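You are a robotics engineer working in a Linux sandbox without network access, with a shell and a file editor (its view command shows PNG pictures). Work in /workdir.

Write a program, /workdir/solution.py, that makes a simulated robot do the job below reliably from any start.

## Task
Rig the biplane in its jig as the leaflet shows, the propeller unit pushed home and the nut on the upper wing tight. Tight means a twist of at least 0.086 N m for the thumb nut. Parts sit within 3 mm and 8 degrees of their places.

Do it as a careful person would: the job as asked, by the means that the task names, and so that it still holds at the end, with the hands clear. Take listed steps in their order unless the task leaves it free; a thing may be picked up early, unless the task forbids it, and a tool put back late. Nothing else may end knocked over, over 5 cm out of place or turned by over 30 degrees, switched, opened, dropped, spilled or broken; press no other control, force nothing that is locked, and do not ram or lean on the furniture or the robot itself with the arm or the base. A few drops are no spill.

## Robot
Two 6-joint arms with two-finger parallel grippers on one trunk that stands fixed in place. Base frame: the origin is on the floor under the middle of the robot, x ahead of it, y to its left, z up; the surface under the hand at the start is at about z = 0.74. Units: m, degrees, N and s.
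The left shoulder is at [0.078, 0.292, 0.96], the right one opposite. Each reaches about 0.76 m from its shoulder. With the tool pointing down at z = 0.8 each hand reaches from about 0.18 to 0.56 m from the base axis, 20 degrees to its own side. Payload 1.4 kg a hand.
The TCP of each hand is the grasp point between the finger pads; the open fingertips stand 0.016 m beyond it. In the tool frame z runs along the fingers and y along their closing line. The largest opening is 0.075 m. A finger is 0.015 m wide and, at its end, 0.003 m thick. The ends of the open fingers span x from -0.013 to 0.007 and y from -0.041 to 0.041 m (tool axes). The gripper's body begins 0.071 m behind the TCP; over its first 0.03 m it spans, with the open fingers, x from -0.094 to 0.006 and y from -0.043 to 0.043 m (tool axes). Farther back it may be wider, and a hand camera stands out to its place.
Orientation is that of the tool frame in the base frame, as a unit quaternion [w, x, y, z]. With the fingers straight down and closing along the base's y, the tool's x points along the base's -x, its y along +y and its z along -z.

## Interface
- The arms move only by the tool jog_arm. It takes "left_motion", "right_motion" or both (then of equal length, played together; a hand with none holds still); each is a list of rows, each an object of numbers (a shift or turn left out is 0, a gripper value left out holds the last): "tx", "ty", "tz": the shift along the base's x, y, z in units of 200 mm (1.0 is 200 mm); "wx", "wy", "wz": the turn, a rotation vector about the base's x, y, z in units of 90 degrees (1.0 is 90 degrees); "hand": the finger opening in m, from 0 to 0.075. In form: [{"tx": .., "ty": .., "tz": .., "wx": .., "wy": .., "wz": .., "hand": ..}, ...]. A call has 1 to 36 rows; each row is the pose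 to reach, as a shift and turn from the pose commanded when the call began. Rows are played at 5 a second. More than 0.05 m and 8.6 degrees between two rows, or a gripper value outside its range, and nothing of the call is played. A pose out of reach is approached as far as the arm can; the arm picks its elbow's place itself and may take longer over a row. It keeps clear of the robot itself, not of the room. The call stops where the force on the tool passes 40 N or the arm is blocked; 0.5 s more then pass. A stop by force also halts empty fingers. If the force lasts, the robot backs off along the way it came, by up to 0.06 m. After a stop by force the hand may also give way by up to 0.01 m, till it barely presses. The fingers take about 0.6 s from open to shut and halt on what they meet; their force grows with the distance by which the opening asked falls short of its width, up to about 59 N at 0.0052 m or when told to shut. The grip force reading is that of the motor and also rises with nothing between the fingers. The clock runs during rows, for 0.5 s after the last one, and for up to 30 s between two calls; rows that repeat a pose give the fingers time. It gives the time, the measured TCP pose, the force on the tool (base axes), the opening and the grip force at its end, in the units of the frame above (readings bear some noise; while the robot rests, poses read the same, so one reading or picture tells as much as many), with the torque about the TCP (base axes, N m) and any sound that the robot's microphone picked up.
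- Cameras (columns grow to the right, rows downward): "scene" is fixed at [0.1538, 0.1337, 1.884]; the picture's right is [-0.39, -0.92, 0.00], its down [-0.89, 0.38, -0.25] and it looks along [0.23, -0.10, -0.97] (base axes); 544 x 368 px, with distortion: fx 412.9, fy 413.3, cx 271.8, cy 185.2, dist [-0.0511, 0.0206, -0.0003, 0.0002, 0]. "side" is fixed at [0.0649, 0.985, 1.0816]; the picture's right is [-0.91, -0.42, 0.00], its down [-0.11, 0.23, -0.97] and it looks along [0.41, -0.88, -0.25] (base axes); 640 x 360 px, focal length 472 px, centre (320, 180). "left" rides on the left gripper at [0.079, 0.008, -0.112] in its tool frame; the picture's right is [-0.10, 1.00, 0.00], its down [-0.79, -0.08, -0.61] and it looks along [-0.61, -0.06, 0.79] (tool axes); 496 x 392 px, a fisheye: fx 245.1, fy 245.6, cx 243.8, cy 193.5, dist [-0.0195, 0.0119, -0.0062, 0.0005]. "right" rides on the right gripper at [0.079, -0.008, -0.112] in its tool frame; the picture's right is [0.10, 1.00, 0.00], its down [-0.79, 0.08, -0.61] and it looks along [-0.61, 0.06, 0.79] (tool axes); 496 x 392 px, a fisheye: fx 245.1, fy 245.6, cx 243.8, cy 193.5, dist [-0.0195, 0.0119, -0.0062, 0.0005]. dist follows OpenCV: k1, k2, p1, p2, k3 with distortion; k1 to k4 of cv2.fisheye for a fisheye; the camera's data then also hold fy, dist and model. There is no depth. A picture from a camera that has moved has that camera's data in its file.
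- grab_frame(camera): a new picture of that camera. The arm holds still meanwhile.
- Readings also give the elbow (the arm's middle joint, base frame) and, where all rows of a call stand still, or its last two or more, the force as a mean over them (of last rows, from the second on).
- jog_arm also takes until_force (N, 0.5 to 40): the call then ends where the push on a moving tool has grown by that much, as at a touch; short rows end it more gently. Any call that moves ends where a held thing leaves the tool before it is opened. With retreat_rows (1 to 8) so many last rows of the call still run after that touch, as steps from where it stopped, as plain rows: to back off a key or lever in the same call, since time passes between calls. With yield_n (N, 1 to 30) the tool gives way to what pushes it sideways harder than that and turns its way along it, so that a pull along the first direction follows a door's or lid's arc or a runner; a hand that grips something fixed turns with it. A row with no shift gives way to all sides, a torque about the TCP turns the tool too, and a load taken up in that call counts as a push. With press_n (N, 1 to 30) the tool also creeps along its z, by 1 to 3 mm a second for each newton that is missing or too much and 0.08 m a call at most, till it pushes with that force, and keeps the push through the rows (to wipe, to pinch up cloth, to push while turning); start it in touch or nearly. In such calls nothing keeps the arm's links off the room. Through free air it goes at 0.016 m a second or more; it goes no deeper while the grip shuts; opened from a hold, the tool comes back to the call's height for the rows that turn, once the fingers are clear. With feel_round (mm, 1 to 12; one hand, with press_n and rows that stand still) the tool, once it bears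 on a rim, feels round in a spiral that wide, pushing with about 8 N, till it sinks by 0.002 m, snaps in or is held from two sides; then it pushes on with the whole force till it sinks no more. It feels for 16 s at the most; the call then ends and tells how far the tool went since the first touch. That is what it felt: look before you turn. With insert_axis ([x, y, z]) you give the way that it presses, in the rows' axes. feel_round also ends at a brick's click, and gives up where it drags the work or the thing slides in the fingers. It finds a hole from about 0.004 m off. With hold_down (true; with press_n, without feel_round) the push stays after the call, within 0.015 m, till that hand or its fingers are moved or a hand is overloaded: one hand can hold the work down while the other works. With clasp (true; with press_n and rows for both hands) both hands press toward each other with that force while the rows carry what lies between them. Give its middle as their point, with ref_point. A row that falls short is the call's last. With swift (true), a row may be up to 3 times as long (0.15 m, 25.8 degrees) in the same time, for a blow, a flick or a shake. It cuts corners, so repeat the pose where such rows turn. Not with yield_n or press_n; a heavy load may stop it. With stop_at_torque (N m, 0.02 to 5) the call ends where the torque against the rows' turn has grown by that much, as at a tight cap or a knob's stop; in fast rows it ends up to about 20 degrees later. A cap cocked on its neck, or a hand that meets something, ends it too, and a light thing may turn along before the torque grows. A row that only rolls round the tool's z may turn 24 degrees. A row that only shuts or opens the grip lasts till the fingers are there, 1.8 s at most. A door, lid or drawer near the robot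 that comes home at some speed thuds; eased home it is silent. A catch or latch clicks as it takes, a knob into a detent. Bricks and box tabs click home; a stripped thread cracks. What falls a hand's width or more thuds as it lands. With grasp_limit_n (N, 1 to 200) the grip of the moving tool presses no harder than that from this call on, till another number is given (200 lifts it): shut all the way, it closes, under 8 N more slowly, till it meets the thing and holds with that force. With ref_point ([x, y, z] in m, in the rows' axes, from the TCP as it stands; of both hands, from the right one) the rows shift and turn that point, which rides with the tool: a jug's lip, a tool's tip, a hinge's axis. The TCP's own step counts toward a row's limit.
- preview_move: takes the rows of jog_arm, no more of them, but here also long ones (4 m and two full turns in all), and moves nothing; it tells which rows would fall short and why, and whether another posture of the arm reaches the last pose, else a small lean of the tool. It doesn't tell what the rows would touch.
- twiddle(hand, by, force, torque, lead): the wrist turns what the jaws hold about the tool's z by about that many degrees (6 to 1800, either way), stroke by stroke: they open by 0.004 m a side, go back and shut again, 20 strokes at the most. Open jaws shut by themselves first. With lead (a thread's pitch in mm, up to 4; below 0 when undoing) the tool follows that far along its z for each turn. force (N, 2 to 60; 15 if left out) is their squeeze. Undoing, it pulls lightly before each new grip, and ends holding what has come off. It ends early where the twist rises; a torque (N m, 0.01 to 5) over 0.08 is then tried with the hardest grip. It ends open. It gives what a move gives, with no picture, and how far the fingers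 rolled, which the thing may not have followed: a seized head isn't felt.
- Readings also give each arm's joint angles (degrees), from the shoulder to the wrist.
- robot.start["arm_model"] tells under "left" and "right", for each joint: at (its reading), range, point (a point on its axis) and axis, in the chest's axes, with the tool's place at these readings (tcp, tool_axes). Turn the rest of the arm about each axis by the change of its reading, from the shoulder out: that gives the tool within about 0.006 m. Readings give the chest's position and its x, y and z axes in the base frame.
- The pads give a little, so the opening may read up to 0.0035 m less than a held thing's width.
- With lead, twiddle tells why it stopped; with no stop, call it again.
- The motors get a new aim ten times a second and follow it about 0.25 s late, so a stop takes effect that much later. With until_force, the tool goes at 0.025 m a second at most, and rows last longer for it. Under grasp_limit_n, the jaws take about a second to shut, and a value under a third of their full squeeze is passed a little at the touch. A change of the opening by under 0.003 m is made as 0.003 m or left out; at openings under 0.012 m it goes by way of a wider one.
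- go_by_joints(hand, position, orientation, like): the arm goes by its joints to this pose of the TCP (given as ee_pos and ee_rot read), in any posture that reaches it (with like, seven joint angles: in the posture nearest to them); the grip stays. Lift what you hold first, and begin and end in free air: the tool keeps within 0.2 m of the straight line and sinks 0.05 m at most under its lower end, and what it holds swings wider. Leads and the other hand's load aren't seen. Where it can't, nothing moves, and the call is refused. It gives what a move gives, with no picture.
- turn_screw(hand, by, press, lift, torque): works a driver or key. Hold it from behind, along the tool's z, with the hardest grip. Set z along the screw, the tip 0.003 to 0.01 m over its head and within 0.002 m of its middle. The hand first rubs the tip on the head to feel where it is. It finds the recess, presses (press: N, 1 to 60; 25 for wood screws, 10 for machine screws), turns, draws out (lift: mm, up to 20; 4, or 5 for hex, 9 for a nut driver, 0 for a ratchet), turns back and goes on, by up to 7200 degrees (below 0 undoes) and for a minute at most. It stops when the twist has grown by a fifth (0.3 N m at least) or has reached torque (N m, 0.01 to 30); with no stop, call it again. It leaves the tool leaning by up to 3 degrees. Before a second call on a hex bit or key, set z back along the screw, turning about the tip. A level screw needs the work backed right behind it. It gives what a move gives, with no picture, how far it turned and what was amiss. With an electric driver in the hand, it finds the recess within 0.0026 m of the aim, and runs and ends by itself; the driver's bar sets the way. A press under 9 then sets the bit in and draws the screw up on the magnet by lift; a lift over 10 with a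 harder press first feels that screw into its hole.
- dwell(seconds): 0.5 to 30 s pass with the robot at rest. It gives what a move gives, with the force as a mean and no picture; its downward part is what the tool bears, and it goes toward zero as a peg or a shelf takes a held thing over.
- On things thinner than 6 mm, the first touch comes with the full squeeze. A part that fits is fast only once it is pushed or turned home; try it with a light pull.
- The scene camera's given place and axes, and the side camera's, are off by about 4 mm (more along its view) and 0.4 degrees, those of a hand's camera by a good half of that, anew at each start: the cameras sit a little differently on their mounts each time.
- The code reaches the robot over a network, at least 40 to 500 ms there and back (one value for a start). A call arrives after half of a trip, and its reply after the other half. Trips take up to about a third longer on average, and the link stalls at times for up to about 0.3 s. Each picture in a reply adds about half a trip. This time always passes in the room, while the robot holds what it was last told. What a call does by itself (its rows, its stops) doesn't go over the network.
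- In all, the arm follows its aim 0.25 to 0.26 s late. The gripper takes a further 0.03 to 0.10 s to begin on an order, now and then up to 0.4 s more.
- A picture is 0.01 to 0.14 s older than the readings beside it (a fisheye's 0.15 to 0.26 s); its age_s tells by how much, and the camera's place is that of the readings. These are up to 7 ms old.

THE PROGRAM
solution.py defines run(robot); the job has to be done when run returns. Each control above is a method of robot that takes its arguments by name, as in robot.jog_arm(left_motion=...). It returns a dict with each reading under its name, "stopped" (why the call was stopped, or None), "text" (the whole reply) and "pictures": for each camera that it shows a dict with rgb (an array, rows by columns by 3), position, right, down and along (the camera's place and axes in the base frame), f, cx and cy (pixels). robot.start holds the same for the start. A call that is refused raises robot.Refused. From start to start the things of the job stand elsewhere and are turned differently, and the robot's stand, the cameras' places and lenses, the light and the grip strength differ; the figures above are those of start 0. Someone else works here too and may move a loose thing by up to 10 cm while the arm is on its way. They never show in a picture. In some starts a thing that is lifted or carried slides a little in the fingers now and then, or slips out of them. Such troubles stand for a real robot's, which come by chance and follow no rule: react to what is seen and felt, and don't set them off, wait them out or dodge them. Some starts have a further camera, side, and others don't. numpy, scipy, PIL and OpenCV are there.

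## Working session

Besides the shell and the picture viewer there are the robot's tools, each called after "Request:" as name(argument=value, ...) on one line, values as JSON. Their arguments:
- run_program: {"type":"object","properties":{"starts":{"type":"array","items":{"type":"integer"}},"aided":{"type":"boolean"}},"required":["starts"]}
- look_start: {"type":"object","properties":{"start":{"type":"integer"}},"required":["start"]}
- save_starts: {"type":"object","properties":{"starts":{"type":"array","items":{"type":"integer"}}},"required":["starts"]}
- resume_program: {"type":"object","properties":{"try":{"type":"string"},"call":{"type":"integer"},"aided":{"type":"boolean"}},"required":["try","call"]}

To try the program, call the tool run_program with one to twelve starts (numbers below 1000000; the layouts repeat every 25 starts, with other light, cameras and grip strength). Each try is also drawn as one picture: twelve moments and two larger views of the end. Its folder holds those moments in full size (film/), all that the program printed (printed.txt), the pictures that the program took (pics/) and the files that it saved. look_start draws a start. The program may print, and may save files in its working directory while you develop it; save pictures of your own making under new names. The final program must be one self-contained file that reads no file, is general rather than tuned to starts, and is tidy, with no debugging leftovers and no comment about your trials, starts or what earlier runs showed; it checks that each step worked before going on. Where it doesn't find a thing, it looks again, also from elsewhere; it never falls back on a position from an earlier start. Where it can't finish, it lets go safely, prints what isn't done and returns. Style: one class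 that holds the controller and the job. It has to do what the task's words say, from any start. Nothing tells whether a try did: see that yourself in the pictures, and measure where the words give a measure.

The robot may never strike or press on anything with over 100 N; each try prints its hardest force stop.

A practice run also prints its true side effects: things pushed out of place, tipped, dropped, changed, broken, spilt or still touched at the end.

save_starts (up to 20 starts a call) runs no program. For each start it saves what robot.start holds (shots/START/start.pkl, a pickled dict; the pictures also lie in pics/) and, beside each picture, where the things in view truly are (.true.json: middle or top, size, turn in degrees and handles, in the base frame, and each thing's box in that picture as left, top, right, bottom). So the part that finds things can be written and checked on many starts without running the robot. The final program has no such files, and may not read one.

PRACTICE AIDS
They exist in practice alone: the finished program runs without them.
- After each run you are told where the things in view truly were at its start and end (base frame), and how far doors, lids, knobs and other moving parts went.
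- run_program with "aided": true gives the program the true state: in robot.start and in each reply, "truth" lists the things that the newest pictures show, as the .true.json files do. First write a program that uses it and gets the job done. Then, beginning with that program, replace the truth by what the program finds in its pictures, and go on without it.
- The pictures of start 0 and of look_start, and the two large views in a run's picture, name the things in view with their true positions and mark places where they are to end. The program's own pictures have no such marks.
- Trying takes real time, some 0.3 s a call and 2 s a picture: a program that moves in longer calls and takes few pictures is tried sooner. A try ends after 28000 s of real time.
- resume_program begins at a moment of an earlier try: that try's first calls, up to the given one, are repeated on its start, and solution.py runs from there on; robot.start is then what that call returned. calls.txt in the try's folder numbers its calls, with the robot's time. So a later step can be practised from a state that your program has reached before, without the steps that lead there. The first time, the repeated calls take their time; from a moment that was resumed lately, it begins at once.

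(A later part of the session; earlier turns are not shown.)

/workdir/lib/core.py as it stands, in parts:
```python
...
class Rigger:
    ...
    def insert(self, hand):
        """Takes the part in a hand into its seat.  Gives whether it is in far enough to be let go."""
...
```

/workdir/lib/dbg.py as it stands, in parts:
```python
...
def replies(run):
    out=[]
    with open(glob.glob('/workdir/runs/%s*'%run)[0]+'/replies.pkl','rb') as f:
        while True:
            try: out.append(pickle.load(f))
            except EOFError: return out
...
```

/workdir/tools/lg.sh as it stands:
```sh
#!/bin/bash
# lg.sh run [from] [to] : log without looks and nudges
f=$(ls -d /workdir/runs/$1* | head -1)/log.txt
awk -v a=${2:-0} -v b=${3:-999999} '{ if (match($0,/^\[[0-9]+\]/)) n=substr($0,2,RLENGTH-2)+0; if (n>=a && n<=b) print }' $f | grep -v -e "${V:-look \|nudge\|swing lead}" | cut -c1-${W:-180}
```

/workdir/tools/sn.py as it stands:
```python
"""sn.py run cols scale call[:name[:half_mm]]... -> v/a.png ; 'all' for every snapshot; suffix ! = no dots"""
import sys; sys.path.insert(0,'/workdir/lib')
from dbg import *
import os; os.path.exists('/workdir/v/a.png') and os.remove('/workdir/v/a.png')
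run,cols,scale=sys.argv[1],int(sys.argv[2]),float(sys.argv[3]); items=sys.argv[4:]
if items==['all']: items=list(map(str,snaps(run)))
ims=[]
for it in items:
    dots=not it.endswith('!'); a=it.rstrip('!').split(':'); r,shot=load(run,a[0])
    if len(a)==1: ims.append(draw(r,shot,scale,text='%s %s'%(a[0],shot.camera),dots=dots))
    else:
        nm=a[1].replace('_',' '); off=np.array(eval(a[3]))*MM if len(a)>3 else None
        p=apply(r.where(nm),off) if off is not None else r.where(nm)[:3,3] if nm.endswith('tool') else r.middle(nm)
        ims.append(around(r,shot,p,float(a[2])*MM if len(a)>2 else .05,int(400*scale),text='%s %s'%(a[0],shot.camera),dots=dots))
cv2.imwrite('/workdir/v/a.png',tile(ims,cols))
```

```bash
cd /workdir; sed -n 150,414p src/e_sense.py
```

```text
        self.covariance[:, drift] *= kept
        self.covariance[drift, drift] += np.diag(DRIFT**2) * (1 - kept**2)
        self.loosen(hand + " base", six(0.3, 0) * np.sqrt(way))

    def jolt(self, hand, size):
        """Allows for an arm having given way."""
        drift = slice(self.arms[hand].errors.stop - 6, self.arms[hand].errors.stop)
        self.covariance[drift, drift] += np.diag(size * DRIFT)**2

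    # ---- seeing

    def arm_bodies(self, hand):
        frames, half = self.frames(hand), self.arms[hand].width / 2
        return [(piece.shape, frames[piece.link] @ pose(piece.jaw * half * Y)) for piece in self.pieces]

    def bodies(self):
        """The shapes and poses of all that is known, and which of them have no colours to rely on."""
        bodies = [(self.shapes[name], self.where(name)) for name in self.present] + self.arm_bodies("left") + self.arm_bodies("right")
        return bodies, [i for i in range(len(bodies)) if i >= len(self.present) or self.present[i] == "leaflet"]

    def edges_of(self, camera, names, spacing):
        bodies, vague = self.bodies()
        wanted, arms = [self.present.index(name) for name in names], range(len(self.present), len(bodies))
        return outline(bodies, wanted, self.lenses[camera], self.where(camera), spacing, arms, [i for i in vague if i not in wanted])

    def edge_rows(self, camera, edges):
        """The edge points' pixels as now believed, and how they move along their normals with the state."""
        groups = [(edges.body == i, self.present[i]) for i in np.unique(edges.body)]
        points = np.zeros_like(edges.point)
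        for k, name in groups:
            points[k] = apply(self.where(name), edges.point[k])
        pixels, slopes = edge_slopes(self.lenses[camera], self.where(camera), points, edges.normal)
        rows, eye = np.zeros((len(points), len(self.state))), self.slopes(camera)
        for k, name in groups:
            rows[k] = slopes[k] @ (self.slopes(name) - eye)
        return pixels, slopes, rows

    def edge_noise(self, camera, edges, sigma=0.5):
        return (sigma**2 + (0.3 * MM * self.lenses[camera].focal[0] / edges.depth)**2) / edges.weight

    def shoot(self, camera):
        """Takes a picture; again, with new readings, if the arm has crept on since the last ones."""
        arm = self.arms.get(camera)
        for _ in range(3):
            picture = self.robot.grab_frame(camera=camera)["pictures"][camera]
            if not arm:
                break
            before, offset = arm.q, (links(arm.base, arm.q)[6] @ self.nodes[camera].anchor)[:3, 3] - picture["position"]
            if norm(offset - arm.offset) < 1.5 * MM:
                break
            self.note(self.robot.dwell(seconds=0.5))
            if norm(arm.q - before) < 0.2 * DEG:
                arm.offset = offset
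                break
        return Bag(camera=camera, lens=self.lenses[camera], image=picture["rgb"].astype(np.float32), tint=np.zeros(3), seen={})

    def render(self, shot, stride, name=None):
        """Pixels on a grid, all over the picture or round one thing, and what they are believed to show."""
        low, high = np.zeros(2), shot.lens.size
        if name:
            corners = project(shot.lens, apply(inverse(self.where(shot.camera)) @ self.where(name), self.shapes[name].corners))
            low, high = np.clip([corners.min(0), corners.max(0) + 1], 0, high)
            stride = max(stride, int(np.sqrt(np.prod(high - low) / 3000)))
        pixels = np.stack(np.meshgrid(*(np.arange(int(a), int(b), stride) for a, b in zip(low, high))), -1)
        bodies, vague = self.bodies()
        hit = cast(bodies, self.where(shot.camera), rays_of(shot.lens, pixels.reshape(-1, 2)))
        hit.pixel, hit.grid, hit.area = pixels.reshape(-1, 2), pixels.shape[:2], stride**2
        hit.vague = np.isin(hit.body, vague) | ~in_picture(shot.lens, hit.pixel)
        hit.seen = tone(shot.image[hit.pixel[:, 1], hit.pixel[:, 0]]) - shot.tint
        return hit

    def balance(self, shot):
        """Finds the picture's brightness and colour cast."""
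        hit = self.render(shot, 11)
        usable = (hit.body >= 0) & ~hit.vague
        if usable.sum() > 10:
            shot.tint = shot.tint + np.median(hit.seen[usable] - tone(hit.colour[usable]), 0)

    def fit(self, shot, names, least=0.3):
        """Fits things' edges to a picture and, if they fit well enough, learns from it.  Gives how well."""
        camera, before, covariance = shot.camera, self.state.copy(), self.covariance
        scale = 1
        for _ in range(3):
            edges = self.edges_of(camera, names, 9)
            if len(edges.depth) < 6:
                break
            _, slopes, _ = self.edge_rows(camera, edges)
            relative = self.slopes(names[0]) - self.slopes(camera)
            loose = relative @ covariance @ relative.T
            spread = scale * np.sqrt(np.mean(((slopes @ loose) * slopes).sum(1)))
            if spread < 0.8:
                break
            step = best_step(match(shot.image, edges, int(min(3 * spread + 3, 48)), shot.tint), slopes, scale**2 * loose, self.rng)
            self.state = self.state + covariance @ relative.T @ np.linalg.solve(loose + 1e-12 * np.eye(6), step)
            if spread < 4:
                break
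            scale *= 0.3
        for reach, sigmas in ((5, (2, 1.4, 1)), (3, (1, 0.7, 0.6))):
            edges = self.edges_of(camera, names, 5)
            if len(edges.depth) < 6:
                self.state = before
                return None
            match(shot.image, edges, reach, shot.tint)
            for sigma in sigmas:
                pixels, _, rows = self.edge_rows(camera, edges)
                miss, sure = choose(edges, ((pixels - edges.pixel) * edges.normal).sum(1), sigma)
                learnt = self.learn(before, rows, miss, sure / self.edge_noise(camera, edges, sigma))
        counts = np.minimum(edges.contrast / 0.4, 1) * edges.weight
        for i in np.unique(edges.body):
            k = edges.body == i
            shot.seen[self.present[i]] = Bag(count=counts[k].sum(), fit=counts[k] @ sure[k] / (counts[k].sum() + 1e-9))
        quality = counts @ sure / (counts.sum() + 1)
        if quality >= least:
            self.covariance = learnt
        else:
            self.state = before
        return quality

    def find_fingers(self, shot):
        """Learns how a hand's camera sits from where it sees the rims of the fingers."""
        hand, before = shot.camera, self.state.copy()
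        rims = np.array(FINGER_RIMS) * MM + self.arms[hand].width / 2 * Y
        rims = np.concatenate([rims, rims[:, ::-1] * [1, -1, 1]])
        points = apply(self.where(hand + " tool"), np.linspace(rims[:, :-1], rims[:, 1:], 9).reshape(9, -1, 3))
        middles = (points[1:] + points[:-1]).reshape(-1, 3) / 2
        sides = np.tile([tone(np.array(PAINTS["robot"])), [np.nan] * 3], (len(middles), 1, 1))
        for reach, sigma in ((9, 3), (6, 2), (4, 1.2), (3, 0.8)):
            ways = np.diff(project(shot.lens, apply(inverse(self.where(hand)), points)), axis=0).reshape(-1, 2)
            normals = unit(ways)[:, ::-1] * [-1, 1]
            pixels, slopes = edge_slopes(shot.lens, self.where(hand), middles, normals)
            edges = match(shot.image, Bag(pixel=pixels, normal=normals, length=8 * norm(ways), sides=sides), reach, shot.tint)
            miss, sure = choose(edges, np.zeros(len(pixels)), sigma)
            learnt = self.learn(before, slopes @ (self.slopes(hand + " tool") - self.slopes(hand)), miss, sure / sigma**2)
        self.covariance = learnt

    def look(self, camera):
        """Takes a picture and learns from all the things that it shows."""
        shot = self.shoot(camera)
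        self.balance(shot)
        parts = [name for name in self.present if name in PARTS]
        for name in parts:
            self.loosen(name, six(0.04, 0.03))
        doubts = {name: self.doubt(name) for name in self.present if name != "jig"}
        steady = ["jig"] + [name for name in doubts if doubts[name] < 1.5 * MM and name not in self.held() + ["leaflet"]]
        shot.quality = self.fit(shot, steady, 0.35)
        if shot.quality is not None and shot.quality < 0.35 and camera in HANDS:
            self.jolt(camera, 3)
            shot.quality = self.fit(shot, steady)
        self.balance(shot)
        for name in sorted(doubts, key=lambda name: name in PARTS):
            if name not in steady:
                self.fit(shot, [name], 0.4)
        for name in parts:
            if name in shot.seen and shot.seen[name].count > 8:
                if shot.seen[name].fit < 0.35 or name in self.held():
                    self.refit(shot, name)
                if name in self.fitted and name != "nut" and not self.is_home(name, 0.5 * MM):
                    self.reseat(shot, name)
        self.unsure |= {name for name in parts if name in shot.seen and shot.seen[name].count > 12 and shot.seen[name].fit < 0.2}
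        return shot

    def refit(self, shot, name):
        """Tries whether a part fits a picture clearly better if it is taken to have moved."""
        covariance, seen = self.covariance.copy(), shot.seen[name]
        least = max(1.25 * seen.fit, 0.55 if name in self.fitted and name not in PLANE else 0.38)
        sigmas = six((0.7, 0.3, 0.7), (1, 2, 1)) if name in self.held() else six(0.7, 1.5)
        for size in (1, 4.5)[:1 + (seen.fit < 0.35)]:
            self.loosen(name, size * sigmas)
            if (self.fit(shot, [name], least) or 0) >= least:
                return
        self.covariance, shot.seen[name] = covariance, seen

    def reseat(self, shot, name):
        """Takes a part to be in its seat if that fits a picture as well as the present belief."""
        state, covariance, node, seen = self.state.copy(), self.covariance.copy(), Bag(**vars(self.nodes[name])), shot.seen[name]
        self.put(name, self.seat_of(name), six(0.4, 0.8), SEATS[name].on)
        if self.fit(shot, [name], 0) is None or shot.seen[name].fit < max(0.95 * seen.fit, 0.3):
            self.state, self.covariance, self.nodes[name], shot.seen[name] = state, covariance, node, seen
        log("reseat", name, "%.2f %.2f" % (seen.fit, shot.seen[name].fit), self.gaps(name).ravel() / MM)

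    @staticmethod
    def sees(shot, name):
        """Whether a picture bears out that a thing is where it is believed to be."""
        return name in shot.seen and shot.seen[name].count > 5 and shot.seen[name].fit > 0.3

    def belie(self, shots, name):
        """Whether pictures that ought to show a thing do not."""
        return sum(shot.seen[name].count for shot in shots if name in shot.seen) > 20 and not any(self.sees(shot, name) for shot in shots)

    def evidence(self, shot, name):
        """For each of a part's paints, how much better each pixel fits it than what lies behind; and that scene."""
        self.forget(name)
        behind = self.render(shot, 2)
        expected = tone(behind.colour).reshape(behind.grid + (3,))
        seen = tone(cv2.blur(shot.image, (2, 2), anchor=(0, 0))[::2, ::2]) - shot.tint
        usual = np.nan_to_num([mismatch(seen, np.roll(expected, (i, j), (0, 1))) for i, j in ((0, 0), (1, 0), (-1, 0), (0, 1), (0, -1))], nan=3).min(0)
        usable = ~behind.vague.reshape(behind.grid)
        return {paint: np.clip(np.minimum(usual, 6) - np.minimum(mismatch(seen, tone(0.9 * np.array(PAINTS[paint]))), 6), -4, 4) * usable
                for paint in set(self.shapes[name].paints)}, behind

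    def search(self, shot, name, near=None):
        """Looks for a loose part in a picture, anywhere on the bench or near a point, in all the ways that it can lie.
        Gives whether it was found."""
        shape, part, eye = self.shapes[name], PARTS[name], self.where(shot.camera)
        believed = [self.where(name)] if self.sees(shot, name) else []
        before = self.state.copy(), self.covariance.copy(), Bag(**vars(self.nodes[name])), list(self.present)
        evidence, behind = self.evidence(shot, name)
        spots = apply(eye, rays_of(shot.lens, behind.pixel + 0.5) * behind.depth[:, None])
        odds = np.maximum(cv2.blur(evidence[part.paint], (2, 2)).ravel() - 0.8, 0)**2
        odds *= (norm(np.maximum(np.abs(spots - self.middle("bench")) - np.ptp(self.shapes["bench"].corners, axis=0) / 2, 0)) < 0.12)
        if near is not None:
            odds *= norm(spots - near) < shape.radius + 0.06
        terrain, some = self.terrain(), self.rng.permutation(len(shape.skin))[:120]
        points, paints = shape.skin[some], shape.skin_paints[some]

        def rest(places):
            world = apply(places, points)
            places[:, 2, 3] += (np.maximum(height_at(terrain, world), TABLE) - world[..., 2]).max(1)
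            return places

        def merit(places):
            pixels = np.rint(project(shot.lens, apply(inverse(eye) @ places, points)) / 2 - 0.25).astype(int)
            u, v = np.clip(pixels, 0, np.array(behind.grid[::-1]) - 1).transpose(2, 0, 1)
            return sum(evidence[paint][v[:, paints == paint], u[:, paints == paint]].sum(1) for paint in set(paints))

        choices = [self.try_pose(shot, name, place, evidence, 2) for place in believed]
        for up, tilt in itertools.product(part.ups, (0, 5)) if odds.sum() >= 4 else ():
            n = 2500
            places = turned(Z, self.rng.uniform(0, 2 * np.pi, n)) @ upright(up)
            spot, anchor = spots[self.rng.choice(len(odds), n, p=odds / odds.sum())], self.rng.choice(points[paints == part.paint], n)
            ray = eye[:3, 3] - spot
            for _ in range(2):
                held = (places @ np.c_[anchor, np.ones(n)][..., None])[:, :3, 0]
                lift = np.clip(held[:, 2] - spot[:, 2], 0, 0.08) / ray[:, 2]
                places[:, :3, 3] += spot + lift[:, None] * ray - held
                places = rest(places)
            for size in (1, 0.6, 0.35, 0.2):
                elite = places[np.argsort(-merit(places))[:30]]
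                steps = self.rng.normal(size=(360, 6)) * six((5, 5, 0), (tilt, tilt, 12)) * size
                centred = shifted(np.repeat(elite, 12, 0) @ pose(shape.middle), steps) @ pose(-shape.middle)
                places = np.concatenate([elite, rest(centred)])
            choices.append(self.try_pose(shot, name, places[merit(places).argmax()], evidence, 1 + 0.6 * tilt))
        best = max(choices, key=lambda choice: choice.merit, default=Bag(merit=0))
        self.state, self.covariance, self.nodes[name], self.present = before
        if best.merit > 0:
            self.put(name, best.place, six(1, 2))
            self.covariance[self.nodes[name].span, self.nodes[name].span] += best.covariance
        return best.merit > 0

    def try_pose(self, shot, name, place, evidence, tilt):
        """Fits a part from a guessed pose, leaving the beliefs about all else as they are, and rates it.
        Upright poses count for more, and so do those that are given less leave to tilt."""
        span, coarse = self.nodes[name].span, max(1, norm(place[:3, 3] - self.where(shot.camera)[:3, 3]) / 0.5)
        self.put(name, place, six((3 * coarse, 3 * coarse, 0.4 * tilt), (tilt, tilt, 6)))
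        state, covariance = self.state.copy(), self.covariance.copy()
        quality = self.fit(shot, [name], 0) or 0
        hit = self.render(shot, 1, name)
        own = (hit.body == self.present.index(name)) & in_picture(shot.lens, hit.pixel)
        paints, (u, v) = np.array(self.shapes[name].paints)[hit.face[own]], hit.pixel[own].T // 2
        total = sum(evidence[paint][v[paints == paint], u[paints == paint]].sum() for paint in set(paints))
        odds = (1 if place[2, 2] > 0.8 else 0.8) * (1 - 0.04 * tilt)
        choice = Bag(place=self.where(name), covariance=self.covariance[span, span], merit=(total - 0.4 * own.sum()) * hit.area * quality * odds)
        self.state, self.covariance = state, covariance
        return choice
```

```bash
cd /workdir; python3 tools/sn.py 045_start324 3 0.8 314 318 322 327 330 337 2>&1 | tail -3
```

```text
(no output)
```

View /workdir/v/a.png

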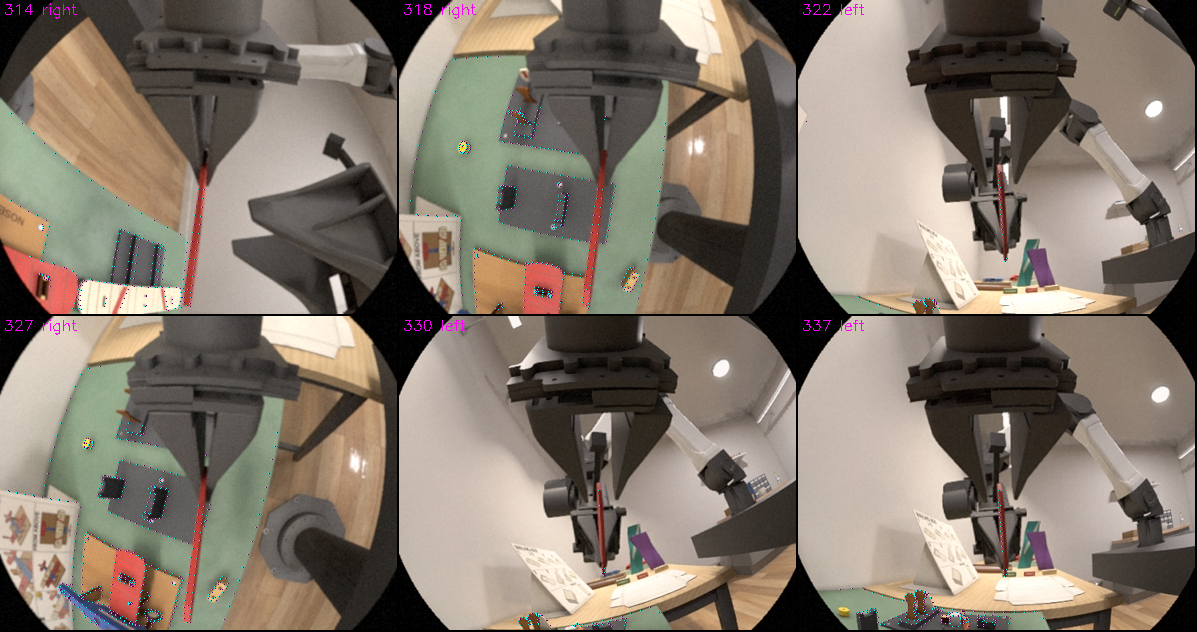

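```bash
cd /workdir; python3 tools/sn.py 045_start324 3 1.0 322:tailplane:45 330:tailplane:45 337:tailplane:45 2>&1 | tail -3; grep -E "look (left|right)" runs/045_start324/log.txt | awk -F'[][]' '$2>335 && $2<376' | cut -c1-150; sed -n 95,200p src/c_vision.py
```

```text
[337] look left q 0.74 fin 6/0.82 LS 19/0.72 RS 15/0.68 pro 34/0.67 tai 13/0.15
[342] look right q 0.67 jig 92/0.71 LW 75/0.54 fus 125/0.66 pyl 24/0.61 tai 32/0.68
[344] look left q 0.73 fin 4/0.58 LS 15/0.68 RS 11/0.53 pro 27/0.72 tai 14/0.16
[348] look right q 0.66 jig 72/0.55 LW 85/0.60 UW 24/0.81 fus 166/0.68 pyl 30/0.72 tai 32/0.67
[351] look left q 0.73 LW 12/0.80 LS 6/0.86 pro 25/0.59 nut 14/0.58 tai 10/0.21
[356] look right q 0.67 jig 93/0.66 LW 76/0.56 UW 23/0.82 fus 124/0.67 pyl 23/0.66 tai 30/0.67
[359] look left q 0.77 fin 5/0.77 LS 14/0.85 RS 13/0.67 pro 27/0.69 nut 3/0.74 tai 12/0.17
[364] look right q 0.67 jig 92/0.70 LW 89/0.57 UW 17/0.80 fus 128/0.67 pyl 21/0.65 tai 32/0.62
[367] look left q 0.75 fin 5/0.79 LS 12/0.83 RS 10/0.79 pro 31/0.68
[371] look right q 0.67 jig 78/0.63 LW 81/0.61 UW 34/0.81 fus 148/0.67 pyl 21/0.66 nut 14/0.64 tai 33/0.64
[374] look left q 0.75 LW 9/0.84 LS 12/0.78 RS 8/0.78 pro 23/0.65 nut 13/0.63 tai 12/0.14
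    return np.log(np.maximum(colour, 0) + 12)


def chroma(tones):
    return tones - tones.mean(-1, keepdims=True)


def edge_points(shape, own, lens, spacing):
    """Points along the edges that a model, posed in the camera's frame, turns to the camera."""
    front = shape.normals @ inverse(own)[:3, 3] > shape.offsets
    first, second = front[shape.edges[:, 2]], front[shape.edges[:, 3]]
    edges = shape.edges[(first ^ second) | (first & second & shape.sharp)]
    a, b = apply(own, shape.corners[edges[:, 0]]), apply(own, shape.corners[edges[:, 1]])
    arc = np.arccos(np.clip((unit(a) * unit(b)).sum(1), -1, 1))
    length = arc * lens.focal[0]
    due = length / np.minimum(spacing * np.sqrt(np.maximum(length / 60, 1)), np.maximum(length, 2))
    count = np.where(due < 1, np.diff(np.floor(np.cumsum(due * (due < 1))), prepend=0), np.round(due)).astype(int)
    e = np.repeat(np.arange(len(edges)), count)
    share = (np.arange(len(e)) - np.repeat(np.cumsum(count) - count, count) + 0.5) / count[e]
    near, far = np.sin((1 - share) * arc[e]) / norm(a)[e], np.sin(share * arc[e]) / norm(b)[e]
    share = far / (near + far)
    points = a[e] + share[:, None] * (b - a)[e]
    pixel = project(lens, points)
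    normal = unit(project(lens, points + 1e-4 * (b - a)[e]) - pixel)[:, ::-1] * [-1, 1]
    found = Bag(edge=edges[e], share=share, point=apply(inverse(own), points), pixel=pixel, normal=normal, depth=norm(points), length=length[e])
    return subset(found, (points[:, 2] > 0.4 * found.depth) & in_picture(lens, pixel))


def outline(bodies, wanted, lens, eye, spacing, ignored, motley):
    """The visible edge points of some bodies, but for those beside ignored ones, with the tones expected on their two sides."""
    parts = [edge_points(bodies[i][0], inverse(eye) @ bodies[i][1], lens, spacing) for i in wanted]
    edges = Bag(**{key: np.concatenate([vars(part)[key] for part in parts]) for key in vars(parts[0])})
    edges.body = np.repeat(wanted, [len(part.depth) for part in parts])
    probes = edges.pixel[:, None] + np.array([-2, -0.4, 0.4, 2])[:, None] * edges.normal[:, None]
    hit = cast(bodies, eye, rays_of(lens, probes).reshape(-1, 3))
    body, face, depth = hit.body.reshape(-1, 4), hit.face.reshape(-1, 4)[:, 1:3], hit.depth.reshape(-1, 4)[:, 1:3]
    hit.colour[np.isin(hit.body, motley)] = np.nan
    tones, normal = tone(hit.colour).reshape(-1, 4, 3), hit.normal.reshape(-1, 4, 3)
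    own = (body[:, 1:3] == edges.body[:, None]) & ((face == edges.edge[:, 2:3]) | (face == edges.edge[:, 3:]))
    shows = ~(np.abs(tones[:, 2] - tones[:, 1]).max(1) < 0.03) | (np.ptp(depth, axis=1) > 4 * MM) | ((normal[:, 1] * normal[:, 2]).sum(1) < 0.8)
    outer, inner = tones[:, [0, 3]], tones[:, [1, 2]]
    edges.sides = np.where(np.isnan(outer), inner, (outer + inner) / 2)
    edges.weight = 1 / (1 + 4 * np.nan_to_num(np.abs(outer - inner)).max((1, 2)))
    edges.contrast = np.nan_to_num(np.abs(edges.sides[:, 1] - edges.sides[:, 0]).max(1), nan=0.3)
    return subset(edges, own.any(1) & shows & (depth.min(1) > 0.97 * edges.depth) & ~np.isin(body, ignored).any(1))


def match(image, edges, reach, tint):
    """Adds to edge points the likeliest steps of colour along their normals, and how well these fit."""
    step, gap = (0.5, 3) if reach < 10 else (1.0, 2)
    along = np.arange(-reach - (gap + 1) * step, reach + (gap + 1.1) * step, step)
    points = edges.pixel[:, None] + along[:, None] * edges.normal[:, None]
    aside = (edges.normal[:, ::-1] * [1, -1] * np.clip(edges.length / 5, 0.3, 1.3)[:, None])[:, None]
    profile = sum(cv2.remap(image, (points + k * aside).astype(np.float32), None, cv2.INTER_CUBIC, borderMode=cv2.BORDER_REPLICATE)
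                  for k in (-1, 0, 1)) / 3
    light = np.maximum(profile, 1)**1.5
    grain = 10.5 * np.cbrt((light[:, 2 * gap:] + light[:, :-2 * gap]).mean(2) / 2)[:, 1:-1]
    slope = norm(light[:, gap + 1:1 - gap] - light[:, gap - 1:-gap - 1]) / (2 * step)
    before, here, after = slope[:, :-2], slope[:, 1:-1], slope[:, 2:]
    offsets = along[gap + 1:-gap - 1] + step * 0.5 * (before - after) / np.minimum(before - 2 * here + after, -1e-6)
    strength = ((here >= before) & (here > after)) * here**2 / (here**2 + grain**2)
    peaks = np.argsort(-strength, 1)[:, :max(4, int(reach / 2))]
    rows = np.arange(len(peaks))[:, None]
    seen = tone(np.stack([profile[rows, peaks + 1], profile[rows, peaks + 1 + 2 * gap]], 2)) - tint
    known = ~np.isnan(edges.sides[:, None, :, 0])
    expected = np.nan_to_num(edges.sides)[:, None]
    rise = 0.8 * (expected[:, :, 1] - expected[:, :, 0])
    miss, vivid = seen[:, :, 1] - seen[:, :, 0] - rise, norm(chroma(rise))
    cost = (norm(chroma(miss)) / (0.09 + 0.35 * vivid))**2 + (miss.mean(2) / (0.3 + 0.35 * np.abs(rise.mean(2))))**2
    each = (norm(chroma(seen - expected)) / (0.2 + 0.3 * vivid[..., None]))**2 + ((seen - expected).mean(3) / 0.7)**2
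    cost = np.where(known.all(2), cost + 0.4 * each.sum(2), 1 + (each * known).sum(2))
    edges.offsets, edges.scores = offsets[rows, peaks], strength[rows, peaks] * np.exp(-cost / 2)
    return edges


def choose(edges, moved, sigma):
    """How far edge points that have moved along their normals are from their steps, and how surely."""
    miss = edges.offsets - moved[:, None]
    odds = edges.scores * np.exp(-0.5 * (miss / sigma)**2)
    total = odds.sum(1)
    return (odds * miss).sum(1) / (total + 1e-12), total / (total + 0.08)


def edge_slopes(lens, eye, points, normals):
    """Pixels of points, and how they move along their normals as the points move about the origin."""
    local = apply(inverse(eye), points)
    pixels = project(lens, local + 1e-5 * np.vstack([0 * X, X, Y, Z])[:, None])
    slope = ((pixels[1:] - pixels[0]) * normals).sum(2).T / 1e-5 @ eye[:3, :3].T
    return pixels[0], np.c_[slope, np.cross(points, slope)]


def best_step(edges, slopes, covariance, rng):
    """The likeliest small motion of edge points, searched among draws from its covariance."""
    values, vectors = np.linalg.eigh(covariance)
    root = vectors * np.sqrt(np.maximum(values, 0))
    moves = slopes @ root
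    spread, span = np.sqrt((moves**2).sum(1).mean()), int(np.abs(edges.offsets[edges.scores > 0]).max(initial=0)) + 8
    grid, rows = np.arange(-2 * span, 2 * span + 1) / 2, np.arange(len(moves))
    draws = 1.2 * rng.normal(size=(2500, 6))
    draws[0] = 0
    for width in np.geomspace(np.clip(spread / 3.5, 0.9, 4.5), 0.9, 4):
        odds = (edges.scores[:, None] * np.exp(-0.5 * ((edges.offsets[:, None] - grid[:, None]) / width)**2)).max(2)
        table = np.log1p(odds / 0.15) * edges.weight[:, None]**0.5
        cells = np.clip(np.rint(2 * (draws @ moves.T + span)).astype(int), 0, len(grid) - 1)
        merit = table[rows, cells].sum(1) * 0.3 - 0.5 * (draws**2).sum(1)
        elite = draws[np.argsort(-merit)[:25]]
```

View /workdir/v/a.png

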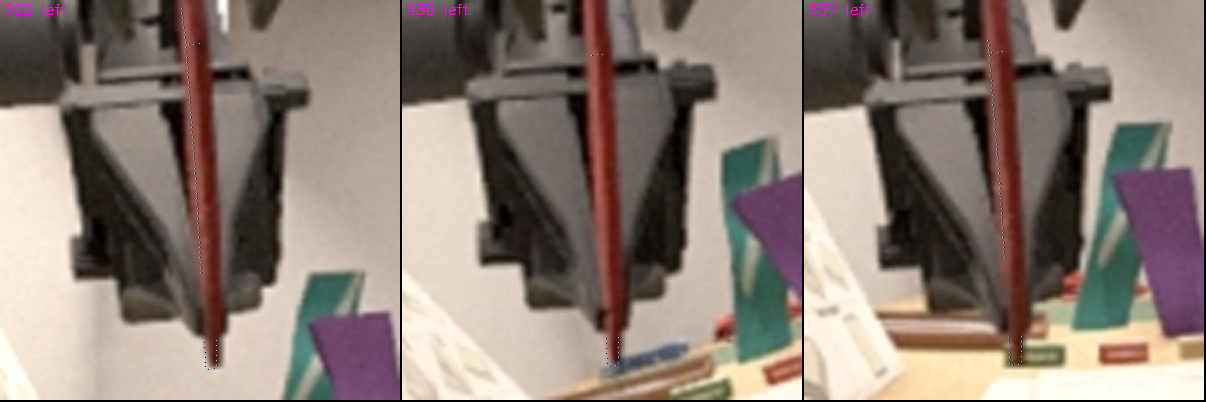

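```bash
cd /workdir; V="swing lead\|nudge" W=150 tools/lg.sh 045_start305 496 530 | cut -c1-170; grep -n "out of reach" runs/045_start305/calls.txt | head -2 | cut -c1-400
```

```text
[496] refit lower wing 0.21 -> 0.53 [-0.34  0.45 -0.26  1.38  0.21  0.39]
[496] look right q 0.40 jig 100/0.43 LW 77/0.53 tai 19/0.48 fin 12/0.81 UW 26/0.62 fus 138/0.37 pro 46/0.32 pyl 15/0.76 LS 19/0.39
[497] look left q 0.54 jig 98/0.59 LW 63/0.44 tai 9/0.53 fin 14/0.63 UW 21/0.58 fus 107/0.52 pro 13/0.53 pyl 8/0.83 LS 23/0.59
[497]     lowered gaps [-0.07 -0.19  1.66 -0.07 -0.11  1.63] rot [-0.7   0.11  0.36] doubt 0.56
[497] MARK inserted left strut clock 968.6 cpu 156 19:08:41
[501] reseat left strut 0.35 0.35 [ 0.02 -0.09 -0.02  0.02 -0.06 -0.02]
[501] look right q 0.52 jig 75/0.43 LW 77/0.54 tai 17/0.69 fin 12/0.73 UW 25/0.61 fus 113/0.42 pro 75/0.52 pyl 13/0.79 LS 29/0.35
[502] look left q 0.55 jig 95/0.61 LW 64/0.45 tai 10/0.45 fin 14/0.60 LS 32/0.62 UW 20/0.72 fus 104/0.48 pro 11/0.64 pyl 6/0.72
[502]     confirm left strut gaps [ 0.27  0.07 -0.04  0.27  0.08 -0.05] rot [0.22 0.01 0.05] doubt 0.51
[502] MARK fitted left strut clock 977.4 cpu 157 19:08:49
[503] STOP jog_arm out of reach
[504] travel left False [ 25. -25.  30.  80.   0.   0.] 0.9s
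[505] STOP jog_arm out of reach
[506] travel right False [-25. -25.  30.  80.   0.   0.] 1.3s
[506] travel right False [-25. -25.  30.  80.   0.   0.] 1.4s
[507] STOP jog_arm out of reach
[508] travel left False [ 25. -25.  30.  80.   0.   0.] 0.1s
[509] look scene q 0.76 jig 47/0.69 LW 36/0.64 tai 16/0.78 RS 6/0.71 UW 36/0.88 fus 32/0.46 pro 11/0.63 pyl 6/0.74 nut 6/0.69
[509] inspect right strut True [  71.83 -365.3     4.53   -0.04    0.09    0.13] doubt 0.4
[509] plan right strut right seat 0.1 lean 6 6 at [ 1.09  0.   44.83] 0.4s
[510] STOP jog_arm out of reach
[511] travel left False [ 25. -25.  30.  80.   0.   0.] 0.1s
[511] travel right False [-25. -25.  30.  80.   0.   0.] 1.3s
[511] take right strut False width 18.5 force 0.1 off plan [ 106.35 -463.13  -53.33    0.23   59.11   -0.86]
[512] STOP jog_arm out of reach
[513] travel left False [ 25. -25.  30.  80.   0.   0.] 0.1s
[513] travel right False [-25. -25.  30.  80.   0.   0.] 1.2s
[514] STOP jog_arm out of reach
[515] travel right False [-25. -25.  30.  80.   0.   0.] 0.9s
[516] STOP jog_arm out of reach
[517] travel left False [ 25. -25.  30.  80.   0.   0.] 0.1s
[518] look scene q 0.76 jig 47/0.69 LW 35/0.63 tai 16/0.79 RS 6/0.74 UW 36/0.88 fus 33/0.50 pro 12/0.64 pyl 6/0.74 nut 6/0.70
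[518] inspect right strut True [  71.82 -365.29    4.53   -0.04    0.08    0.13] doubt 0.4
[518] plan right strut right seat 0.1 lean 13 13 at [ 0.62  0.   45.51] 0.4s
[519] STOP jog_arm out of reach
[520] travel left False [ 25. -25.  30.  80.   0.   0.] 0.1s
[521] STOP jog_arm out of reach
[522] travel right False [-25. -25.  30.  80.   0.   0.] 0.7s
[522] take right strut False width 18.5 force 0.1 off plan [ 102.86 -458.25  -51.08    1.07   52.45   -0.54]
[523] STOP jog_arm out of reach
[524] travel left False [ 25. -25.  30.  80.   0.   0.] 0.1s
[530] look right q 0.66 jig 54/0.59 LW 32/0.37 tai 6/0.42 fin 9/0.76 LS 4/0.82 RS 46/0.78 fus 38/0.54 pyl 5/0.63 nut 20/0.61
[530] inspect right strut True [  72.01 -365.37    4.51   -0.03    0.06    0.15] doubt 0.3
[530] plan right strut right seat 0.2 lean 9 9 at [ 0.47  0.   47.45] 0.4s
```

```bash
cd /workdir; W=130 tools/lg.sh 045_start307 274 620 | sed -E 's/ doubt.*//; s/ +/ /g' | grep -v "reseat\|edging\|settle" | cut -c1-120
```

```text
[274] confirm tailplane gaps [-0.07 0.44 -0.11 -0.07 0.37 -0.3 ] rot [ 0.24 0.42 -0.17]
[274] MARK fitted tailplane clock 566.2 cpu 104 19:00:58
[281] inspect fin True [ 72. -401.11 5.2 -0.49 2.19 -0.43]
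[281] plan fin right seat 0.3 lean 25 27 at [ 4.09 0. 37.25] 0.4s
[293] take fin True width 2.5 force 30.2 off plan [ 0.73 -1.5 -0.01 -0.83 -0.72 1.21]
[299] guard 156 0.018 [0.75 0.76 0.77] [1.63 1.49 1.56]
[308] guarding at [-45.95 -2.24 28. ] way [ 0.64 -0.34 -0.69] [-0.18 0.23 0.25 0.1 0.03 0.09]
[308] MARK ready fin clock 651.5 cpu 111 19:02:35
[310] miss 3.67 gaps [ 1.79 5. 28.56 1.79 5.08 28.53] rot [0.47 0.11 0.42]
[317] miss 3.65 gaps [-0.93 3.53 16.77 -0.93 3.62 16.51] rot [-0.13 1.24 0.42]
[320] miss 1.00 gaps [ 2.19 0.45 17.45 2.19 0.6 17.33] rot [-1.12 0.56 0.73]
[323] miss 0.67 gaps [ 1.5 1.21 17.44 1.5 1.19 17.28] rot [-0.79 0.78 -0.07]
[326] miss 0.49 gaps [ 1.52 0.89 17.54 1.52 0.94 17.37] rot [-0.95 0.79 0.24]
[329] miss 0.48 gaps [ 1.51 0.89 17.62 1.51 0.94 17.44] rot [-0.9 0.85 0.22]
[336] swung gaps [-0.37 0.08 9.79 -0.37 0.13 9.46] rot [-1.34 1.58 0.24]
[336] MARK entered fin clock 676.2 cpu 116 19:03:18
[339] refit fuselage 0.31 -> 0.63 [-0.09 -0.43 1.92 -0.08 1.23 0.48]
[339] lowered gaps [ 0.68 0.39 9.63 0.68 0.33 10.05] rot [-0.13 -2.05 -0.26]
[343] shaken gaps [ 0.93 0.53 9.71 0.92 0.52 10.25] rot [-0.34 -2.6 -0.05]
[347] shaken gaps [ 1.13 0.49 9.53 1.12 0.51 10.04] rot [-0.62 -2.43 0.05]
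[351] shaken gaps [ 1.28 0.46 9.55 1.26 0.51 10.13] rot [-0.88 -2.78 0.24]
[354] lowered gaps [ 0. 0.01 9.43 0. -0.02 9.44] rot [-0.11 -0.05 -0.14]
[356] TROUBLE the fin didn't go in
[356] MARK trouble clock 714.1 cpu 119 19:04:24
[366] confirm tailplane gaps [ 0.17 0.55 -0.03 0.17 0.46 -0.18] rot [ 0. 0.33 -0.2 ]
[366] confirm fuselage gaps [ 0.29 -0.34 -0.14 0.29 0.28 -0.18] rot [-0.1 0.03 0.4 ]
[366] confirm lower wing gaps [ 0.18 -0.3 0.45 0.24 -0.3 0.44] rot [-0.01 0.08 -0.04]
[371] guard 143 0.018 [0.61 0.61 0.62] [1.57 1.61 1.66]
[378] guarding at [-45.27 1.6 28. ] way [ 0.63 -0.29 -0.72] [-0.79 0.1 0.23 -0.15 0.39 -0.03]
[378] MARK ready fin clock 788.8 cpu 127 19:05:55
[380] miss 1.79 gaps [ 1.98 2.84 25.69 1.98 3. 25.83] rot [ 0.49 -0.67 0.78]
[387] miss 1.79 gaps [-0.97 1.33 13.17 -0.97 1.49 13.04] rot [-0.14 0.63 0.77]
[390] miss 0.30 gaps [ 0.11 0.27 13.65 0.11 0.31 13.67] rot [-0.07 -0.09 0.2 ]
[394] swung gaps [-0.43 -0.14 10.21 -0.43 -0.09 10.14] rot [-0.25 0.31 0.22]
[394] MARK entered fin clock 803.4 cpu 130 19:06:19
[397] lowered gaps [0.14 0.01 0.1 0.14 0.03 0.14] rot [-0.18 -0.19 0.11]
[397] MARK inserted fin clock 806.4 cpu 130 19:06:26
[402] confirm fin gaps [ 0.13 0.05 -1.61 0.13 -0.1 -1.66] rot [-0.01 0.24 -0.75]
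[402] MARK fitted fin clock 813.1 cpu 131 19:06:33
[407] inspect propeller True [ -49.46 -363.23 31.2 -0.21 0.08 0.1 ]
[407] plan propeller right seat 3.3 lean 26 26 at [-12.49 0. 4.58] 3.4s
[418] take propeller True width 21.1 force 28.1 off plan [ 0.33 -1.95 0.21 -0.29 0.05 0.17]
[418] travel right False [ 43.81 14.97 38.06 17.67 -16.52 42.77] 1.1s
[418] TROUBLE there is no way to the seat of the propeller
[418] MARK trouble clock 855.8 cpu 138 19:07:19
[425] confirm fin gaps [ 0.35 -0.03 -1.51 0.35 -0.19 -1.58] rot [ 0.06 0.32 -0.75]
[425] confirm fuselage gaps [-0.12 -0.41 0.11 -0.09 0.18 -0.17] rot [-0.09 0.19 0.39]
[425] confirm lower wing gaps [-0.33 -0.38 0.28 -0.35 -0.38 0.19] rot [-0.04 -0.07 0.01]
[425] set_aside propeller
[432] put_down propeller True [-84.2 188.36 10.84 39.65 0.05 -0.1 ]
[435] search propeller left True [-84.23 188.44 11.25 39.8 0.18 0.01]
[435] inspect propeller True [-84.09 187.82 10.79 40.03 0.26 -0.28]
[435] plan propeller left seat 2.9 lean 23 24 at [-12.53 0. 5.12] 3.3s
[438] inspect propeller True [-84.13 188.04 10.86 39.94 0.35 -0.18]
[438] plan propeller left seat 3.2 lean 21 22 at [-12.42 0. 5.21] 3.3s
[450] take propeller True width 21.1 force 27.3 off plan [ 1.5 0.52 -0.21 0.73 -0.09 0.3 ]
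[450] travel left False [-58.1 44.88 -11.16 46.54 17.83 -50.91] 1.2s
[450] TROUBLE there is no way to the seat of the propeller
[450] MARK trouble clock 948.4 cpu 153 19:08:56
[457] confirm fin gaps [ 0.38 0.03 -1.42 0.38 -0.12 -1.51] rot [-0.05 0.44 -0.73]
[457] confirm fuselage gaps [-0.18 -0.32 0.02 -0.17 0.22 -0.08] rot [-0.07 0.06 0.35]
[457] confirm lower wing gaps [-0.38 -0.36 0.19 -0.44 -0.36 0.2 ] rot [ 0. -0.08 0.03]
[457] set_aside propeller
[465] put_down propeller True [-108.07 172.58 10.18 -128.83 0.49 -1.07]
[468] search propeller left True [-107.58 172.52 11.01 -127.93 0.17 -0.39]
[468] inspect propeller True [-106.99 172.6 10.09 -127.89 0.35 -0.54]
[468] plan propeller left seat 3.0 lean 26 26 at [-13.46 0. 4.62] 3.4s
[470] inspect propeller True [-107.49 172.62 10.67 -128.01 0.26 -0.21]
[470] plan propeller left seat 2.9 lean 20 23 at [-11.69 0. 6. ] 3.4s
[481] take propeller True width 21.1 force 29.2 off plan [-0.26 0.72 0.04 -2.74 1.36 0.64]
[488] MARK ready propeller clock 1071.1 cpu 170 19:10:58
[490] miss 1.95 gaps [-25.74 1.35 0.23 -25.65 1.35 0.01] rot [-1.05 -0.34 -0.46]
[493] miss 1.36 gaps [-17.94 -0.7 0.82 -17.78 -0.7 0.89] rot [ 0.34 0.29 -0.78]
[496] miss 0.95 gaps [-16.48 0.63 0.38 -16.34 0.63 0.34] rot [-0.19 1.01 -0.64]
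[499] miss 0.63 gaps [-17.33 -0.17 0.3 -17.17 -0.17 0.2 ] rot [-0.47 1.25 -0.78]
[502] miss 0.67 gaps [-17.4 -0.23 0.34 -17.21 -0.23 0.24] rot [-0.45 1.17 -0.9 ]
[505] miss 1.64 gaps [-15.25 1.43 0.47 -15.17 1.43 0.33] rot [-0.67 1.42 -0.42]
[508] miss 0.61 gaps [-16.93 0.1 0.15 -16.82 0.09 -0.09] rot [-1.11 2.01 -0.54]
[511] miss 0.64 gaps [-16.83 0.06 0.22 -16.76 0.06 -0.04] rot [-1.23 1.98 -0.35]
[514] miss 0.69 gaps [-16.94 -0. 0.32 -16.89 -0.01 0.05] rot [-1.31 1.93 -0.26]
[517] miss 0.71 gaps [-17.27 -0.13 0.29 -17.08 -0.13 0.03] rot [-1.25 2.07 -0.93]
[520] miss 0.86 gaps [-17.21 -0.27 0.47 -17. -0.27 0.2 ] rot [-1.3 2.01 -1. ]
[523] miss 1.04 gaps [-17.21 -0.29 0.68 -16.92 -0.3 0.42] rot [-1.23 1.95 -1.43]
[526] miss 1.25 gaps [-15.45 0.69 0.79 -15.33 0.69 0.43] rot [-1.7 2.26 -0.6 ]
[529] miss 1.10 gaps [-16.3 -0.07 0.81 -16.1 -0.08 0.41] rot [-1.89 2.52 -0.97]
[532] miss 1.22 gaps [-16.23 -0.22 0.96 -16.03 -0.23 0.56] rot [-1.93 2.45 -0.97]
[535] miss 1.32 gaps [-15.28 0.46 1.02 -15.14 0.45 0.56] rot [-2.2 2.72 -0.76]
[538] miss 1.30 gaps [-15.79 0.04 1.03 -15.57 0.03 0.54] rot [-2.33 2.9 -1.11]
[541] miss 1.32 gaps [-15.74 0.02 1.08 -15.52 0.01 0.58] rot [-2.35 2.82 -1.12]
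[544] miss 1.42 gaps [-15.72 -0.04 1.22 -15.51 -0.05 0.71] rot [-2.4 2.78 -1.04]
[547] miss 1.65 gaps [-13.95 1.12 0.96 -13.84 1.11 0.4 ] rot [-2.7 3.07 -0.63]
[550] miss 1.16 gaps [-18.76 -1.09 0.13 -18.72 -1.09 0.21] rot [ 0.36 0.37 -0.17]
[553] miss 0.52 gaps [-17.39 0.31 0.03 -17.27 0.31 0.11] rot [ 0.4 0.7 -0.53]
[561] swung gaps [-13.48 -1.1 0.74 -13.44 -1.1 0.68] rot [-0.28 0.2 -0.17]
[565] shaken gaps [-4.86 -0.94 2.13 -5.04 -0.94 1.93] rot [-0.96 -1.09 0.9 ]
[568] miss 1.09 gaps [-20.02 0.96 -0.15 -20.01 0.96 -0.16] rot [-0.01 -0.09 -0.01]
[571] miss 0.38 gaps [-21.83 -0.12 -0.36 -21.6 -0.12 -0.38] rot [-0.09 0.59 -1.08]
[574] miss 1.59 gaps [-18.65 -1.07 0.85 -18.5 -1.07 0.89] rot [ 0.22 0.31 -0.72]
[577] miss 1.78 gaps [-15.74 1.58 0.45 -15.61 1.58 0.42] rot [-0.11 1.12 -0.64]
[580] miss 0.61 gaps [-18.02 -0.1 0.2 -17.93 -0.1 0.05] rot [-0.68 1.81 -0.45]
[583] miss 0.69 gaps [-17.94 -0.23 0.29 -17.84 -0.23 0.13] rot [-0.75 1.79 -0.49]
[586] miss 0.79 gaps [-17.92 -0.17 0.42 -17.75 -0.17 0.28] rot [-0.67 1.8 -0.82]
[589] miss 0.93 gaps [-17.96 -0.18 0.57 -17.75 -0.18 0.43] rot [-0.67 1.81 -0.98]
[592] miss 2.05 gaps [-15.02 1.84 0.45 -14.92 1.84 0.24] rot [-1.01 2.16 -0.47]
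[595] miss 1.36 gaps [-20.41 0.97 -1.48 -20.31 0.97 -1.34] rot [ 0.67 0.67 -0.49]
[598] miss 2.67 gaps [-24.78 -2.55 -0.79 -24.53 -2.56 -0.57] rot [ 1.06 -0.01 -1.2 ]
[601] miss 2.59 gaps [-17.76 2.45 -0.93 -17.76 2.44 -0.77] rot [0.75 0.42 0. ]
[604] miss 1.03 gaps [-22.28 -1.01 -0.8 -22.13 -1.01 -0.65] rot [ 0.72 0.42 -0.71]
[607] miss 1.68 gaps [-17.81 1.57 -0.67 -17.76 1.57 -0.51] rot [ 0.75 0.35 -0.21]
[610] miss 0.63 gaps [-20.42 -0.66 -0.51 -20.33 -0.66 -0.37] rot [ 0.67 0.35 -0.42]
[618] swung gaps [-11.29 -0.02 0.37 -11.45 -0.02 0.32] rot [-0.2 -0.37 0.76]
[618] MARK entered propeller clock 1185.5 cpu 198 19:14:39
```

```bash
cd /workdir; cat lib/dbg.py | head -60; python3 - <<'E'
import sys; sys.path.insert(0,'lib')
from dbg import *
R=replies('045_start305')
for c in (502,503,504,505,507,523,524,525,526,580):
    r=R[c] if not isinstance(R,dict) else R.get(c)
    print(c, type(r), (list(r) if isinstance(r,dict) else [type(x) for x in r]) if c==503 else '')
E
```

```text
import sys,pickle,time,glob; sys.path.insert(0,'/workdir/lib'); sys.path.insert(0,'/workdir/tools')
from core import *
np.set_printoptions(precision=2,suppress=True,linewidth=170)
def tile(ims,cols):
    H=max(i.shape[0] for i in ims); W=max(i.shape[1] for i in ims)
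    ims=[cv2.copyMakeBorder(i,0,H-i.shape[0]+2,0,W-i.shape[1]+2,0) for i in ims]
    while len(ims)%cols: ims.append(np.zeros_like(ims[0]))
    return np.vstack([np.hstack(ims[r:r+cols]) for r in range(0,len(ims),cols)])
def draw(r,shot,scale=1.5,box=None,names=None,gamma=.8,text='',dots=True):
    im=shot.image[...,::-1]; x0,y0,x1,y1=box or (0,0,im.shape[1],im.shape[0])
    im=cv2.copyMakeBorder(im,400,400,400,400,0)[y0+400:y1+400,x0+400:x1+400]
    im=np.clip((np.maximum(im,0)/max(np.percentile(im,99.5),1))**gamma*255,0,255).astype(np.uint8); im=cv2.resize(im,None,fx=scale,fy=scale,interpolation=cv2.INTER_CUBIC)
    if dots:
        e=r.edges_of(shot.camera,names or r.present,max(1,5/scale))
        for u in (e.pixel-[x0,y0]+.5)*scale-.5:
            if 1<=u[0]<im.shape[1]-1 and 0<=u[1]<im.shape[0]-1: im[int(round(u[1])),int(round(u[0]))]=(255,255,0); im[int(round(u[1])),int(round(u[0]))-1]=(90,0,90)
    if shot.camera in HANDS: im=im[::-1,::-1].copy()
    cv2.putText(im,text,(3,14),0,0.5,(255,0,255),1); return im
def around(r,shot,point,half=.04,size=400,**kw):
    P=apply(inverse(r.where(shot.camera)),point); u=np.clip(np.round(project(shot.lens,P)).astype(int),-100,650); h=int(np.clip(half/norm(P)*shot.lens.focal[0],8,240))
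    return draw(r,shot,size/(2*h),(u[0]-h,u[1]-h,u[0]+h,u[1]+h),**kw)
class Still:
    def __init__(s,i): s.start=pickle.load(open(f'/workdir/shots/{i}/start.pkl','rb'))
    def grab_frame(s,camera): return s.start
def ypr(m):
    return Rotation.from_matrix(m[:3,:3]).as_euler('ZYX',degrees=True)

def load(run,call):
    """Rigger and shot of a snapshot"""
    run=glob.glob('/workdir/runs/%s*'%run)[0]
    if not hasattr(load,'r'): load.r=Rigger(Still(0))
    r=Rigger.__new__(Rigger); vars(r).update(vars(load.r))
    mem,shot=pickle.load(open(f'{run}/snaps/{int(call):04d}.pkl','rb')); vars(r).update(mem); r.covariance=r.covariance.astype(float); shot.image=shot.image.astype(np.float32)
    import os
    for n in filter(None,os.environ.get('RE','').replace('_',' ').split(',')):
        if n in r.present:
            for _ in range(2): r.loosen(n,six(1,1.5)); r.fit(shot,[n],0)
            if os.environ.get('SAY') and n in shot.seen: print(call,n,'%.0f %.2f'%(shot.seen[n].count,shot.seen[n].fit))
    return r,shot
def mark_of(run,call):
    run=glob.glob('/workdir/runs/%s*'%run)[0]
    r=Rigger(Still(0)); vars(r).update(pickle.load(open(f'{run}/marks/{int(call):04d}.pkl','rb'))); return r
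def snaps(run): return sorted(int(f[-8:-4]) for f in glob.glob('/workdir/runs/%s*/snaps/*.pkl'%run))
def replies(run):
    out=[]
    with open(glob.glob('/workdir/runs/%s*'%run)[0]+'/replies.pkl','rb') as f:
        while True:
            try: out.append(pickle.load(f))
            except EOFError: return out
def mmdeg(v): return np.r_[v[:3]/MM,v[3:]/DEG]
502 <class 'tuple'> 
503 <class 'tuple'> [<class 'int'>, <class 'str'>, <class 'dict'>, <class 'dict'>]
504 <class 'tuple'> 
505 <class 'tuple'> 
507 <class 'tuple'> 
523 <class 'tuple'> 
524 <class 'tuple'> 
525 <class 'tuple'> 
526 <class 'tuple'> 
580 <class 'tuple'> 
```

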